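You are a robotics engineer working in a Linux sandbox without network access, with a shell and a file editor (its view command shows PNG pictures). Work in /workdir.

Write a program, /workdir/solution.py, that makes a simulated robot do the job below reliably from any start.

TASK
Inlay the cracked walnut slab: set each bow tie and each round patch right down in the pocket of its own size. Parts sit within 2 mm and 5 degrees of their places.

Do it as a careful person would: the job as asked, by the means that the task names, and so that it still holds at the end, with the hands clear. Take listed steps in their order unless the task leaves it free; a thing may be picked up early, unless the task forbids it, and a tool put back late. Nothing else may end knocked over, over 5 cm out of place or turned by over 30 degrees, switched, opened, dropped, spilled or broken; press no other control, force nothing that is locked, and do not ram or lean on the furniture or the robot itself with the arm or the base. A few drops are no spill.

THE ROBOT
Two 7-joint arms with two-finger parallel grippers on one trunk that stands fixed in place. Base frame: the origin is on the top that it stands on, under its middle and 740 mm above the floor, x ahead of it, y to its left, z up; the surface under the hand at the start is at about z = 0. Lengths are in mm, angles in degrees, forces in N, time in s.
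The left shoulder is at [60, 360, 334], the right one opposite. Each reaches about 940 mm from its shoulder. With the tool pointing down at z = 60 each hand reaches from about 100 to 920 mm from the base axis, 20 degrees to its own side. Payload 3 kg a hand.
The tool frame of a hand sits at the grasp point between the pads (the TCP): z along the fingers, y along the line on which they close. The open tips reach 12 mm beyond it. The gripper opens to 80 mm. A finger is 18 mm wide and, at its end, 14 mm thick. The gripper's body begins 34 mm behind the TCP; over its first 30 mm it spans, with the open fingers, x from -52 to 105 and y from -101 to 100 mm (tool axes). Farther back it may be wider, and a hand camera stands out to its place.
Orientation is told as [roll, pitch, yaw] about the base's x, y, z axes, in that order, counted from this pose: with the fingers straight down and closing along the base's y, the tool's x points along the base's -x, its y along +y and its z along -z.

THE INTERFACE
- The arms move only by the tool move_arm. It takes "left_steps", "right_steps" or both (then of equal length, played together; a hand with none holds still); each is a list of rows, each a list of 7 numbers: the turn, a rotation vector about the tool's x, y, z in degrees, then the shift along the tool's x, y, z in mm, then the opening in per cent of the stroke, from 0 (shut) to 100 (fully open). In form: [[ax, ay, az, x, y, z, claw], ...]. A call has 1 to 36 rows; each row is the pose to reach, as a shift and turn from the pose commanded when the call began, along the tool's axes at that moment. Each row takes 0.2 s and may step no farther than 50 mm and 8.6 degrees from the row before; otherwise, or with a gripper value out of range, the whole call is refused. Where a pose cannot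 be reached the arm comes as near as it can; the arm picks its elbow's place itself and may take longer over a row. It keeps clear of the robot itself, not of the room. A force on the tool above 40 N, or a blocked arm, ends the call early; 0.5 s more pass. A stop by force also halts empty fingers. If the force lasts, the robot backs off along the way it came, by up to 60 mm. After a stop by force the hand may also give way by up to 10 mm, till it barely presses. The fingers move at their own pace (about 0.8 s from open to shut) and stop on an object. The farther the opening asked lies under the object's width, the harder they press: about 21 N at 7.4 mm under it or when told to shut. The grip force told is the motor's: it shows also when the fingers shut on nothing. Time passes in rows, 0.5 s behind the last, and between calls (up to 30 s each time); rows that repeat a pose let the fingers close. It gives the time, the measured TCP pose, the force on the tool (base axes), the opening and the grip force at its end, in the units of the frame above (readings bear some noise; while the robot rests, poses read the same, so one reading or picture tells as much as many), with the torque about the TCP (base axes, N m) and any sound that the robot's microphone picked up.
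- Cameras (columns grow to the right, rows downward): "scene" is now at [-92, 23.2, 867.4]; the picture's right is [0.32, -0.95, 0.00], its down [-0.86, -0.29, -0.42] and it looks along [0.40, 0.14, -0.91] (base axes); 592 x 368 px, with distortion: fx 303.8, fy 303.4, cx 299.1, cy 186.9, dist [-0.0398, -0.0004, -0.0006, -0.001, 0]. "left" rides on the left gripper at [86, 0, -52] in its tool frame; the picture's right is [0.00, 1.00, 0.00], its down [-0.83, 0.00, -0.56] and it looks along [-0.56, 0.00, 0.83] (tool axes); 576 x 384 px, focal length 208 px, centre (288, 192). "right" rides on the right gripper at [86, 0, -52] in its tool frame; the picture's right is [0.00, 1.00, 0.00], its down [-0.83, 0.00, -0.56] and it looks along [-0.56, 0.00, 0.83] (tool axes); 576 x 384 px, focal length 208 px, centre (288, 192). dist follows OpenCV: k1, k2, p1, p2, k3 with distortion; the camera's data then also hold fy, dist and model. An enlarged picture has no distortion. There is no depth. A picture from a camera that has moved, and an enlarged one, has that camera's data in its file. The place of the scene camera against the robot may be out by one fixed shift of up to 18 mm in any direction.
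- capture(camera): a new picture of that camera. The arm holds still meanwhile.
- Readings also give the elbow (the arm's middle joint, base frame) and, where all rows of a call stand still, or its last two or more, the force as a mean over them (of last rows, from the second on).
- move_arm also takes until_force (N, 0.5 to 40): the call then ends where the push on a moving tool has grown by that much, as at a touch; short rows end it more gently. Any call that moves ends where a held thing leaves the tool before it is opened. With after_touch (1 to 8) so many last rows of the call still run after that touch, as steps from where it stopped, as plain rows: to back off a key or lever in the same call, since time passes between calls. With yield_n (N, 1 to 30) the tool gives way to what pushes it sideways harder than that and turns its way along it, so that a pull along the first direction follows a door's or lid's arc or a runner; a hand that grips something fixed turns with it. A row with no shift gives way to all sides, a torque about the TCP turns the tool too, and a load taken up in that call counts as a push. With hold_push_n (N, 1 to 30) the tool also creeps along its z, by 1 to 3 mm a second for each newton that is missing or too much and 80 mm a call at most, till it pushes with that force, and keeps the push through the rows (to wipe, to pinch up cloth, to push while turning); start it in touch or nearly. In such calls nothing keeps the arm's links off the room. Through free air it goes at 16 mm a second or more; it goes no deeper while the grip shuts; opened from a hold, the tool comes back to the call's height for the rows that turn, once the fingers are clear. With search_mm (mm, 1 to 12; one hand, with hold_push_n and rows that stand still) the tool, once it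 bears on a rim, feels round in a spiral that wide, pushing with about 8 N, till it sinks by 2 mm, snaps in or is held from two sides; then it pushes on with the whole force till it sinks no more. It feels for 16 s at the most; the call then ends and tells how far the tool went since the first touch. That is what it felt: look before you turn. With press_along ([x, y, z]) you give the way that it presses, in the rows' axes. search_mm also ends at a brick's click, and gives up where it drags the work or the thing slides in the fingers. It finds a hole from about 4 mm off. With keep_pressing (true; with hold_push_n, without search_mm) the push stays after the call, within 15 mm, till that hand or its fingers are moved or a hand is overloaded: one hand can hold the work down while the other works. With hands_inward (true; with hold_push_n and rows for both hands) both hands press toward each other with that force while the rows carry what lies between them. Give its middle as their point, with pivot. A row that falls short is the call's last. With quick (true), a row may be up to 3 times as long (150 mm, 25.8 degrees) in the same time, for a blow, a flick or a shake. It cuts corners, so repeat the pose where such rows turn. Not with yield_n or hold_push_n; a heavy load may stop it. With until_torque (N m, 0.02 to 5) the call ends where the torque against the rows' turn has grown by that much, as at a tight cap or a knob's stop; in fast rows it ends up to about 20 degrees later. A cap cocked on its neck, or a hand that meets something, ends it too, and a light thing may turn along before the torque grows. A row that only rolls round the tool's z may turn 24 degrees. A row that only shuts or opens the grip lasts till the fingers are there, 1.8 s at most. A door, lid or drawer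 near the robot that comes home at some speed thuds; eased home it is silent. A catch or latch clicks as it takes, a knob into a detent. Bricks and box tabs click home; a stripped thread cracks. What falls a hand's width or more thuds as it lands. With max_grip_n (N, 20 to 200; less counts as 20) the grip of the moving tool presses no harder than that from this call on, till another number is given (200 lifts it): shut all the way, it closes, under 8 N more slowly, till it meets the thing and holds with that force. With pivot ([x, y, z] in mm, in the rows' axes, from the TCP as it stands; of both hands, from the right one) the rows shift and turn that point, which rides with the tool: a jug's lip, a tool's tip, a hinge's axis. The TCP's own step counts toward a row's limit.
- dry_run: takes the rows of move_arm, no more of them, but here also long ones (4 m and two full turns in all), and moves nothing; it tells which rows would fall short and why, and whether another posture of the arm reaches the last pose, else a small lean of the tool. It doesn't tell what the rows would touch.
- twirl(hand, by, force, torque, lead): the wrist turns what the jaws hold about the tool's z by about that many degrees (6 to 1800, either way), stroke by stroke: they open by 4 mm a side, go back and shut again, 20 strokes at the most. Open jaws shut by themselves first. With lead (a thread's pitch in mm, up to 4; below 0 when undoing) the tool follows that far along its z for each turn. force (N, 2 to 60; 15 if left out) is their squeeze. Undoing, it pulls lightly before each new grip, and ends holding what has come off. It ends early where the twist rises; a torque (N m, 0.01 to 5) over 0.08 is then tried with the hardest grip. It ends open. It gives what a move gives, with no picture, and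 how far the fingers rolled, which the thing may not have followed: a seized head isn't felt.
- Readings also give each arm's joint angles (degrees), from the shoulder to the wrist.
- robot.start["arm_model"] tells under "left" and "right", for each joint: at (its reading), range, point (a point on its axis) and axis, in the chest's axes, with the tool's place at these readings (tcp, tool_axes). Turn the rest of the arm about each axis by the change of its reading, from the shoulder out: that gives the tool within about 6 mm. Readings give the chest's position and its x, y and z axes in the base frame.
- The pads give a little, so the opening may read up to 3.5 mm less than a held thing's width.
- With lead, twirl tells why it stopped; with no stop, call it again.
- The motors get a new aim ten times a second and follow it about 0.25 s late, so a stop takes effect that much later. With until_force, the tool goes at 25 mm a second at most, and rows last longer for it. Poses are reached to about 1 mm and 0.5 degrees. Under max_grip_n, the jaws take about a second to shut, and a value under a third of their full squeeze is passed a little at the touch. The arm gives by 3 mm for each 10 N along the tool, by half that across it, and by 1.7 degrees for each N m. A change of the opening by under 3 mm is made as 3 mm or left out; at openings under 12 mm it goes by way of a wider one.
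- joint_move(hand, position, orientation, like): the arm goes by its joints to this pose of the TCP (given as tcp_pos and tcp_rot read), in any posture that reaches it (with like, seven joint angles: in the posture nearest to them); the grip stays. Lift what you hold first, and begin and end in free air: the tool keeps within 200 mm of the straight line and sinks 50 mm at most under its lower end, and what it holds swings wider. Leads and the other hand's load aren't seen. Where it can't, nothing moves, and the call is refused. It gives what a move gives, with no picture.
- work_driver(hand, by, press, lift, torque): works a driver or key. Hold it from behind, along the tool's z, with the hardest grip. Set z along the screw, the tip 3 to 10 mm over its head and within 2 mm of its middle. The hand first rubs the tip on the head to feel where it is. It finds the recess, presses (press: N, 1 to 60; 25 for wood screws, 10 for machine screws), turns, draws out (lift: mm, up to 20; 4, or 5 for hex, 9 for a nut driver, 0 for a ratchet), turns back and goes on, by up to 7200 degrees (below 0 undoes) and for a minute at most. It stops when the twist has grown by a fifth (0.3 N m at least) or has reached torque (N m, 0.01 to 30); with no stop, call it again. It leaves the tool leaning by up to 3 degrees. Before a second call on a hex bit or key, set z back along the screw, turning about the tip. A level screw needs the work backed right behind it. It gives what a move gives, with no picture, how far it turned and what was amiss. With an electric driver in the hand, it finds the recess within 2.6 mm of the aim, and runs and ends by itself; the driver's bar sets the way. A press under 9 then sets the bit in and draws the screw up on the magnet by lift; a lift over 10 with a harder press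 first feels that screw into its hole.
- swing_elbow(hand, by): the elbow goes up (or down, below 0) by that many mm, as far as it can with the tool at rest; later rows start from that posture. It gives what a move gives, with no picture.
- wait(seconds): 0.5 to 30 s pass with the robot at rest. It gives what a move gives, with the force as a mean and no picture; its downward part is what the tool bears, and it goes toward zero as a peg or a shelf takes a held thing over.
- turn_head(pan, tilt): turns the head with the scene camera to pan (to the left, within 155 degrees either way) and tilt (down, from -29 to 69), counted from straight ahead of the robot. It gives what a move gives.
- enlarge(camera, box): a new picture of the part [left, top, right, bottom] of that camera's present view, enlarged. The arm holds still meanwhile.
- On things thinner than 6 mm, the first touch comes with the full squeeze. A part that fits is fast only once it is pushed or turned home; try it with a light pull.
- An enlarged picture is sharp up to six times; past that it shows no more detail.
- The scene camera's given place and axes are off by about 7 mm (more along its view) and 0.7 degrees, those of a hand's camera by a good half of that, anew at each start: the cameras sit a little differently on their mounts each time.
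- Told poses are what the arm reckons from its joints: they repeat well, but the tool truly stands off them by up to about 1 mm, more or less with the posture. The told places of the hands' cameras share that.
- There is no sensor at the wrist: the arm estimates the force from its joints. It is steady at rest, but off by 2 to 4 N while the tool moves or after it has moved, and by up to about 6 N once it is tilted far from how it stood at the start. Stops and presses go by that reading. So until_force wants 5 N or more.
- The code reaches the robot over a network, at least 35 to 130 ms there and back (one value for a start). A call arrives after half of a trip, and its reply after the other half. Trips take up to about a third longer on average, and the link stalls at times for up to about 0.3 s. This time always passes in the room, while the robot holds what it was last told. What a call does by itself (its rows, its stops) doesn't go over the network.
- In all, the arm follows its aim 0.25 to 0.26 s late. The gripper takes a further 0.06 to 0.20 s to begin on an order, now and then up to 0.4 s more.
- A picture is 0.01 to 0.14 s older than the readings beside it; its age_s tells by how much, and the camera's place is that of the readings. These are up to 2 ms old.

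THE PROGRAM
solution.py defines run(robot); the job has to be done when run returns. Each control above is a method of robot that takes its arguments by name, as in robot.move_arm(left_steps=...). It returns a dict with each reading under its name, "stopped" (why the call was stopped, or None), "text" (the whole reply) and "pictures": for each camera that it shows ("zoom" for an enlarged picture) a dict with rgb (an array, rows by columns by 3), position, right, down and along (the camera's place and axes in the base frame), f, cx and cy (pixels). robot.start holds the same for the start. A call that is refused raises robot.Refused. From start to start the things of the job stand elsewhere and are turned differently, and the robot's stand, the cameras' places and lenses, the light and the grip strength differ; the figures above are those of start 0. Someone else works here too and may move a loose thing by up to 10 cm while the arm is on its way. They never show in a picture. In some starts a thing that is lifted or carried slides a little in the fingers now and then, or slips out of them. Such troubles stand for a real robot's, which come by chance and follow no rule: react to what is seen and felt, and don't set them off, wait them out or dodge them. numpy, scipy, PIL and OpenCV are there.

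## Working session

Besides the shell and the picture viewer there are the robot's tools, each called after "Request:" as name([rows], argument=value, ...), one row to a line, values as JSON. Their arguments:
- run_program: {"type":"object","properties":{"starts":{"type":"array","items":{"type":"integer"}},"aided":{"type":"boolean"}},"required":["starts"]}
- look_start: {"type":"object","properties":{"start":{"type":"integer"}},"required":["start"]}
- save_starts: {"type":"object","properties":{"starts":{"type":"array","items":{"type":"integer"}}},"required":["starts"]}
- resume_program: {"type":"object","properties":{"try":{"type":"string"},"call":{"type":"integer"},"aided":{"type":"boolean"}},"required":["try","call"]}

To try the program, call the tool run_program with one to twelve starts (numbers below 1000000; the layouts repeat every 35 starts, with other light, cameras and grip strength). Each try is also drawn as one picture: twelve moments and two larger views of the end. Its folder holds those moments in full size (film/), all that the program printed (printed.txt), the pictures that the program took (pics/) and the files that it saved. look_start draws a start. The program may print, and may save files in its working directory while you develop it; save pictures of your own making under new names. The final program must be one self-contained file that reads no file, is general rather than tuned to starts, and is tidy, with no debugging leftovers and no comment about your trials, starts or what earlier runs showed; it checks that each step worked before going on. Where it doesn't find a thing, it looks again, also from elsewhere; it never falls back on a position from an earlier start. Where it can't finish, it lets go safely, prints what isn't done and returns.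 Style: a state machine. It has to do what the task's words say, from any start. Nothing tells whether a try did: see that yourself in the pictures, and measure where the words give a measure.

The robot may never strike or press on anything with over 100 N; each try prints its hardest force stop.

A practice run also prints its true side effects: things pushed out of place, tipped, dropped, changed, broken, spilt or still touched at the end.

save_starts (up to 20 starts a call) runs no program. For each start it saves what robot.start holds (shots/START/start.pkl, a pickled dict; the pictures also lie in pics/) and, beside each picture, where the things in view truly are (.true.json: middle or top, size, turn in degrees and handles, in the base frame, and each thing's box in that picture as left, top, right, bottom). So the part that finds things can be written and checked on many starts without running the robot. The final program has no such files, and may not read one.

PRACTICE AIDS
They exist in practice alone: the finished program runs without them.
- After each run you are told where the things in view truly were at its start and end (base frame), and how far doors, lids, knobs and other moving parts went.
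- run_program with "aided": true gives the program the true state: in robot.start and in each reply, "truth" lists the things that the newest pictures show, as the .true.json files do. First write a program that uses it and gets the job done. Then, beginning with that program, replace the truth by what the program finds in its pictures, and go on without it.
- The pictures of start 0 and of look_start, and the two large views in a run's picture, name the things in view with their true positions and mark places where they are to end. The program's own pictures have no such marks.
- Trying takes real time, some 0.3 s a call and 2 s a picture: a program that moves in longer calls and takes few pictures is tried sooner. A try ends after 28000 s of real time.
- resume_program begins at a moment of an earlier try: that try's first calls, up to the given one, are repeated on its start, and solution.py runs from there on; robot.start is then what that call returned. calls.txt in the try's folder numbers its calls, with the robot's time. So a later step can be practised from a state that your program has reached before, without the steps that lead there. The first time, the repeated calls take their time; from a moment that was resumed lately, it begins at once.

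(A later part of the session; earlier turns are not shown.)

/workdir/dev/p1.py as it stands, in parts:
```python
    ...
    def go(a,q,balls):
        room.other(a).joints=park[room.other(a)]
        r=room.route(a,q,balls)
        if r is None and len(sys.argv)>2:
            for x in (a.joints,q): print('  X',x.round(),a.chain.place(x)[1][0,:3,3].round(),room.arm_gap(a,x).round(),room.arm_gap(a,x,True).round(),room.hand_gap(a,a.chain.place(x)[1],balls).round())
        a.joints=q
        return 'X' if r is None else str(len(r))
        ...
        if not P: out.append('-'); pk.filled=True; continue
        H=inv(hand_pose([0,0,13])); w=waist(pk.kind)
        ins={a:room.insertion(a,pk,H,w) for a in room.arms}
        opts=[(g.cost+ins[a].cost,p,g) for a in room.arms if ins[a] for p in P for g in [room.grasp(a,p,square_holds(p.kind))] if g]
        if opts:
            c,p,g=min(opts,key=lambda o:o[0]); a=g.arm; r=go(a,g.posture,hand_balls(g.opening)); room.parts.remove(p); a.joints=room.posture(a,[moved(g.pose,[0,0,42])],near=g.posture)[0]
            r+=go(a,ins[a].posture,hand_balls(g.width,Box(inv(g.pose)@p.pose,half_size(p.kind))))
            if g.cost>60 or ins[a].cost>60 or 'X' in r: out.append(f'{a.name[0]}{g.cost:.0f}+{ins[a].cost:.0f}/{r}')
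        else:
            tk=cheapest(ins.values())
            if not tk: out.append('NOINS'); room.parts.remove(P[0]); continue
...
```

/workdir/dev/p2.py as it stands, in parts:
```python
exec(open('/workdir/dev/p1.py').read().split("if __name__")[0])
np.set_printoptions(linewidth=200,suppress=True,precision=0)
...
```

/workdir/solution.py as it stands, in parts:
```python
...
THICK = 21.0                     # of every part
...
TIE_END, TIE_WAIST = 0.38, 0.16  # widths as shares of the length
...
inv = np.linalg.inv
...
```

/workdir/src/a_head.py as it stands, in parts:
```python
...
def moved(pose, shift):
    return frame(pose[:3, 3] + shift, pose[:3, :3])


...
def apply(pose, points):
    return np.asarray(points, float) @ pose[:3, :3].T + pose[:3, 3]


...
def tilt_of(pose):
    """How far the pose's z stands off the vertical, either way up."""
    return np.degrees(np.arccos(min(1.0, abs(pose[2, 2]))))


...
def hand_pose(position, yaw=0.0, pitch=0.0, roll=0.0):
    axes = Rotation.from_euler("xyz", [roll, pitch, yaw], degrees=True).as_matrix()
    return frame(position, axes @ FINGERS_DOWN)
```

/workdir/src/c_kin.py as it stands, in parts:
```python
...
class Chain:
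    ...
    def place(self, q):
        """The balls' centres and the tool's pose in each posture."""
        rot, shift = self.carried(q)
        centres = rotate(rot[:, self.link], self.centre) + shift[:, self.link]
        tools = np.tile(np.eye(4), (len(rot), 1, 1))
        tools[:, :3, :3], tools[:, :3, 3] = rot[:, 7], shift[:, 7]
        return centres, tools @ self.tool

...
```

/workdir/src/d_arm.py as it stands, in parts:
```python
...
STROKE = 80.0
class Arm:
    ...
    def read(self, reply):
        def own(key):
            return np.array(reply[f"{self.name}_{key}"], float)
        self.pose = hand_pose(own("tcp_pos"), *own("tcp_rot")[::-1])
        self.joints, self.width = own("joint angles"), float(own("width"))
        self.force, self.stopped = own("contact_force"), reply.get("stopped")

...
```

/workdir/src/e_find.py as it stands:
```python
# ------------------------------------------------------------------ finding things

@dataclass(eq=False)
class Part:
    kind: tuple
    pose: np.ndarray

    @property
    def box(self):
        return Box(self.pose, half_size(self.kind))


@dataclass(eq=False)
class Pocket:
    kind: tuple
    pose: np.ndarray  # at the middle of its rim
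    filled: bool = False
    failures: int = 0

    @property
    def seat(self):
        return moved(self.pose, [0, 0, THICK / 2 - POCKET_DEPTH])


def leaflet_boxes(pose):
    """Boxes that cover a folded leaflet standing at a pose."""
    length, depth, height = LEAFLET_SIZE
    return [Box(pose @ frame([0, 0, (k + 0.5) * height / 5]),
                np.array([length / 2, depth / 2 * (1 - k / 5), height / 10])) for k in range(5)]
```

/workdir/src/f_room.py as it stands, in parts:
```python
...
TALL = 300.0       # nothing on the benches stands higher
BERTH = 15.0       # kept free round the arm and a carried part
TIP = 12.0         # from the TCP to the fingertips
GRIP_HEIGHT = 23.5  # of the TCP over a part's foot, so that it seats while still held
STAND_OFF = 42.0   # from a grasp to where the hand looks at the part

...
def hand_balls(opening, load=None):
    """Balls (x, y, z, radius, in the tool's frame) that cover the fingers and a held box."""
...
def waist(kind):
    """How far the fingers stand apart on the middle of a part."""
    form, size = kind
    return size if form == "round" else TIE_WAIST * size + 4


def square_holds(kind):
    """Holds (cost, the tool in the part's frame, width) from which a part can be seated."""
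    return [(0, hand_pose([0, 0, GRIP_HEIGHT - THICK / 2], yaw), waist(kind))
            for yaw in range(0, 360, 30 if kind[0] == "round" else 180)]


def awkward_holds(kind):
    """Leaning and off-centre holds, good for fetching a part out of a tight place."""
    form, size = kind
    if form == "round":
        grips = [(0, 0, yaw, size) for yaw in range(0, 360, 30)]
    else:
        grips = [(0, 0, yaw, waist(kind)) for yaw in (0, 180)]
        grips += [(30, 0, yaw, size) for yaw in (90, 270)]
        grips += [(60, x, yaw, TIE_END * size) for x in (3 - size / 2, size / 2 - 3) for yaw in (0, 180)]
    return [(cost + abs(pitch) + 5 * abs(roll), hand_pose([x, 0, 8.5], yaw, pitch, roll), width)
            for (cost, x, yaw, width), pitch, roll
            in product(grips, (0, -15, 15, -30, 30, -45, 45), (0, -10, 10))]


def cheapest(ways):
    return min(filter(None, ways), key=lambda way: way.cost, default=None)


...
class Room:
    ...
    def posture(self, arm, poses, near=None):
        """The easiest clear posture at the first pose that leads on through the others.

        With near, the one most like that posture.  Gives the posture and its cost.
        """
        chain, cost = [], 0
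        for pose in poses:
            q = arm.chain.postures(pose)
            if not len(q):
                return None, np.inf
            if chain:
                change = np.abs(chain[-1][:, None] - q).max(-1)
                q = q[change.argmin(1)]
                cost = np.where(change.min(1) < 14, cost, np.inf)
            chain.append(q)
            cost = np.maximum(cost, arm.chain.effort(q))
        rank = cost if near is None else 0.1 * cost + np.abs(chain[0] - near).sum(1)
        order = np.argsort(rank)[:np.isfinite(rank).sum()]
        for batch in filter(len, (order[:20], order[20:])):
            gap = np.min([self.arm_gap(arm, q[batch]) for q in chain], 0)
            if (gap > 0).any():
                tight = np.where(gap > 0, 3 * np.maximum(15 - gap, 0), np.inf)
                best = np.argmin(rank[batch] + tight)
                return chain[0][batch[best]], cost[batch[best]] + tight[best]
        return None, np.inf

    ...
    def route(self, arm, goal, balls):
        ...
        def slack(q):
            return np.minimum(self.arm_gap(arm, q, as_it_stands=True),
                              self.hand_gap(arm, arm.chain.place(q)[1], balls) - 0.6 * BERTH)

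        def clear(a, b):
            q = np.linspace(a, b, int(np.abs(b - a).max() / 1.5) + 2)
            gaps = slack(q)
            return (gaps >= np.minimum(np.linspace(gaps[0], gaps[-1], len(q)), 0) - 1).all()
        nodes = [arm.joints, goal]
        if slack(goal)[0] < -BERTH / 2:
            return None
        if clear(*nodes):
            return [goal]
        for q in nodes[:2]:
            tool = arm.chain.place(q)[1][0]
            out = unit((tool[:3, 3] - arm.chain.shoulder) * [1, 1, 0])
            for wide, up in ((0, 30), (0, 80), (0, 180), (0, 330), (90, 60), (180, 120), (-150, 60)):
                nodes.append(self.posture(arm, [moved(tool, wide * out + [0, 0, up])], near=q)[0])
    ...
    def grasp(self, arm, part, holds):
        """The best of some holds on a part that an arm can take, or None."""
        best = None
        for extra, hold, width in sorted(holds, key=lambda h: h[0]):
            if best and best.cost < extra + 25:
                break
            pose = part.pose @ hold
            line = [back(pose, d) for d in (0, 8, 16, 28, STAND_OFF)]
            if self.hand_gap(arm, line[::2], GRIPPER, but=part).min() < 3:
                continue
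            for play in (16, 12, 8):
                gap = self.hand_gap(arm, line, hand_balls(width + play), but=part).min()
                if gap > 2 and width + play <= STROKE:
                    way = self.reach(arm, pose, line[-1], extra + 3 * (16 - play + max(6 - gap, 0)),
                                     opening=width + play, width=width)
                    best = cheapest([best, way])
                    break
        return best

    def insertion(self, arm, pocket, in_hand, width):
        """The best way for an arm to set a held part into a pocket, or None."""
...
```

```bash
cd /workdir && python3 - <<'E'
s=open('src/f_room.py').read()
a=s.index("def square_holds("); b=s.index("def cheapest(")
s=s[:a]+'''def hold(x, width, lift, *angles):
    """The tool in a part's frame, with the lowest fingertip so far over the part's foot."""
    pose = hand_pose([x, 0, 0], *angles)
    lowest = apply(pose, hand_balls(width + 12)[:, :3])[:, 2].min()
    return moved(pose, [0, 0, lift - lowest - THICK / 2])


def seating_holds(kind, pitch=0):
    """Holds (cost, the tool in the part's frame, width) in which a part can be seated."""
    lift = POCKET_DEPTH + (0.5 if pitch else 1.5)
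    return [(6 * abs(pitch), hold(0, waist(kind), lift, yaw, pitch), waist(kind))
            for yaw in range(0, 360, 30 if kind[0] == "round" else 180)]


@lru_cache(None)
def fetching_holds(kind):
    """Leaning and off-centre holds too, good for fetching a part out of a tight place."""
    form, size = kind
    if form == "round":
        grips = [(0, 0, yaw, size) for yaw in range(0, 360, 30)]
    else:
        grips = [(0, 0, yaw, waist(kind)) for yaw in (0, 180)]
        grips += [(30, 0, yaw, size) for yaw in (90, 270) if size < STROKE - 8]
        grips += [(60, x, yaw, TIE_END * size) for x in (3 - size / 2, size / 2 - 3) for yaw in (0, 180)]
    return [(cost + abs(pitch) + 5 * abs(roll), hold(x, width, 5, yaw, pitch, roll), width)
            for (cost, x, yaw, width), pitch, roll
            in product(grips, (0, -15, 15, -30, 30, -45, 45), (0, -9, 9, -16, 16))]


'''+s[b:]
s=s.replace("square_holds","seating_holds").replace("for extra, hold, width in sorted","for extra, tool, width in sorted").replace("pose = part.pose @ hold\n","pose = part.pose @ tool\n")
s=s.replace("BERTH = 15.0       # kept free round the arm and a carried part","BERTH = 8.0        # kept free round the arm and a carried part")
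s=s.replace("GRIP_HEIGHT = 23.5  # of the TCP over a part's foot, so that it seats while still held\n","")
s=s.replace("balls) - 0.6 * BERTH)","balls) - BERTH)").replace("< -BERTH / 2:","< -BERTH:")
s=s.replace("change.min(1) < 14","change.min(1) < 20")
open('src/f_room.py','w').write(s)
s=open('src/e_find.py').read()
s=s.replace("height / 10]))","height / 10]) + 8)").replace('"""Boxes that cover a folded leaflet standing at a pose."""','"""Boxes that cover a folded leaflet standing at a pose, with room to spare."""')
open('src/e_find.py','w').write(s)
s=open('dev/p1.py').read()
a=s.index("        H=inv(hand_pose([0,0,13]))"); b=s.index("        if opts:\n")
s=s[:a]+'''        w=waist(pk.kind); opts=[]; INS=[]
        for pitch in (0,15,-15):
            if pitch and (INS or pk.kind[0]=='tie') and (opts or pk.kind[0]=='tie'): break
            Hs=seating_holds(pk.kind,pitch)
            for a in room.arms:
                i=room.insertion(a,pk,inv(Hs[0][1]),w)
                if i:
                    INS.append(i); opts+=[(g.cost+i.cost,p,g,i) for p in P for g in [room.grasp(a,p,Hs)] if g]
'''+s[b:]
s=s.replace("c,p,g=min(opts,key=lambda o:o[0]); a=g.arm; r=go(a,g.posture,hand_balls(g.opening)); room.parts.remove(p);","c,p,g,i=min(opts,key=lambda o:o[0]); a=g.arm; ins={a:i}; r=go(a,g.posture,hand_balls(g.opening)); room.parts.remove(p);")
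s=s.replace("cheapest(ins.values())","cheapest(INS)").replace("awkward_holds","fetching_holds").replace("if g.cost>60 or ins[a].cost>60 or 'X' in r: out.append(f'{a.name[0]}","if g.cost>120 or ins[a].cost>120 or 'X' in r or tilt_of(g.pose)>1: out.append(f'{a.name[0]}t{tilt_of(g.pose):.0f}:")
open('dev/p1.py','w').write(s)
E
export OMP_NUM_THREADS=1 OPENBLAS_NUM_THREADS=1; (python3 dev/p1.py "range(0,18)" v > tmp/p1a.txt 2>&1 & python3 dev/p1.py "range(18,35)" v > tmp/p1b.txt 2>&1; wait); cat tmp/p1a.txt tmp/p1b.txt
```

```text
0 13  [l115 t15 w60 462,475 29/33 r] lt0:44+143/21 11s
1 12  - lt0:104+143/21 8s
2 13  rt0:106+140/12 rt0:39+141/11 rt0:1+168/12 rt15:99+99/32 10s
3 13  [r81 t45 w17 108,46 46/12 l] [l53 t0 w60 393,139 45/22 l] [r123 t15 w14 91,-489 59/24 l] rt0:49+140/11 rt0:31+168/11 rt15:104+99/22 15s
4 13  [l61 t15 w14 147,-246 55/11 l] lt0:132+1/12 10s
5 11  - lt0:36+143/21 - 6s
6 13  lt0:132+56/11 lt0:97+143/21 lt15:90+4/11 7s
7 13  [l169 t9 w60 175,-274 43/22 l] 11s
8 12  [l86 t0 w23 555,152 50/31 l] [r231 t16 w60 190,-357 56/23 l] - rt0:1+142/12 9s
9 12  - [r65 t15 w12 480,-438 12/23 l] rt0:8+142/11 10s
10 12  [l55 t0 w60 151,-30 28/11 r] lt0:35+143/11 - 6s
11 13  [r57 t30 w17 80,77 11/12 l] [r141 t22 w16 543,-466 14/13 l] [r148 t45 w23 157,-470 35/13 l] rt0:22+140/11 rt0:0+164/13 lt15:104+54/22 16s
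12 11  - [l98 t45 w14 453,483 57/23 r] lt0:26+143/21 - 8s
13 13  rt0:150+140/13 rt0:34+141/11 rt0:9+160/11 rt15:112+99/11 8s
14 13  [l96 t15 w17 223,378 59/13 r] [r71 t15 w16 563,-228 34/12 r] lt0:102+141/12 9s
15 13  [r116 t45 w14 84,-491 31/13 l] rt0:41+141/11 rt0:1+168/12 rt15:111+99/11 9s
16 11  - [l76 t9 w16 465,-143 6/11 r] lt0:102+143/21 - 6s
17 12  - lt0:25+142/21 7s
18 13  [r120 t45 w14 99,-503 28/13 l] rt0:39+141/11 rt0:101+168/12 rt15:107+99/12 11s
19 13  [l97 t45 w17 186,470 46/14 r] [l69 t30 w14 405,455 31/34 r] lt15:126+88/21 16s
20 11  [r77 t15 w16 552,-345 78/22 l] - - rt0:1+142/21 lt0:147+21/22 8s
21 12  [r119 t15 w32 164,267 28/21 r] lt0:93+141/21 lt15:128+4/11 - 9s
22 13  [l105 t15 w60 465,370 85/22 r] [r79 t0 w48 526,-188 23/21 l] lt0:96+141/21 13s
23 13  [r114 t15 w14 132,-474 58/33 l] rt0:48+141/11 rt0:15+168/11 rt15:108+99/12 10s
24 13  lt0:162+50/22 [r72 t15 w16 558,-56 5/21 r] [l42 t15 w14 474,483 37/22 r] lt0:94+143/21 8s
25 13  [l117 t15 w23 172,-284 53/22 l] 11s
26 12  [l153 t15 w32 204,388 104/13 r] lt0:93+141/21 - 10s
27 11  - lt0:39+143/11 - 5s
28 12  - rt0:1+142/11 rt0:2+144/11 6s
29 13  [r112 t15 w32 115,19 13/12 l] [r171 t15 w60 117,-492 44/23 l] rt0:39+141/11 rt0:1+164/11 rt15:109+99/11 11s
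  X [ 97.  32.  -5. 113. -30.  56. -23.] [ 100. -190.   79.] [13.] [13.] [60.]
  X [ 36.   8.   1. 161.  -1.  11. -53.] [354. 142.  66.] [41.] [41.] [33.]
30 13  [l104 t31 w17 111,5 34/21 l] lt0:13+2/X2 rt0:165+48/11 [l39 t0 w60 407,147 33/21 l] rt0:7+141/11 rt0:16+168/11 rt15:113+100/12 9s
31 13  [l110 t45 w17 214,398 64/12 r] lt0:96+140/21 lt15:112+4/21 11s
32 11  - - rt0:22+143/11 lt15:172+3/12 7s
33 12  - lt0:94+142/21 6s
34 13  [r60 t15 w17 123,21 13/11 l] [r109 t45 w14 90,-497 51/13 l] rt0:100+141/11 rt0:10+160/12 rt15:92+99/12 13s
```

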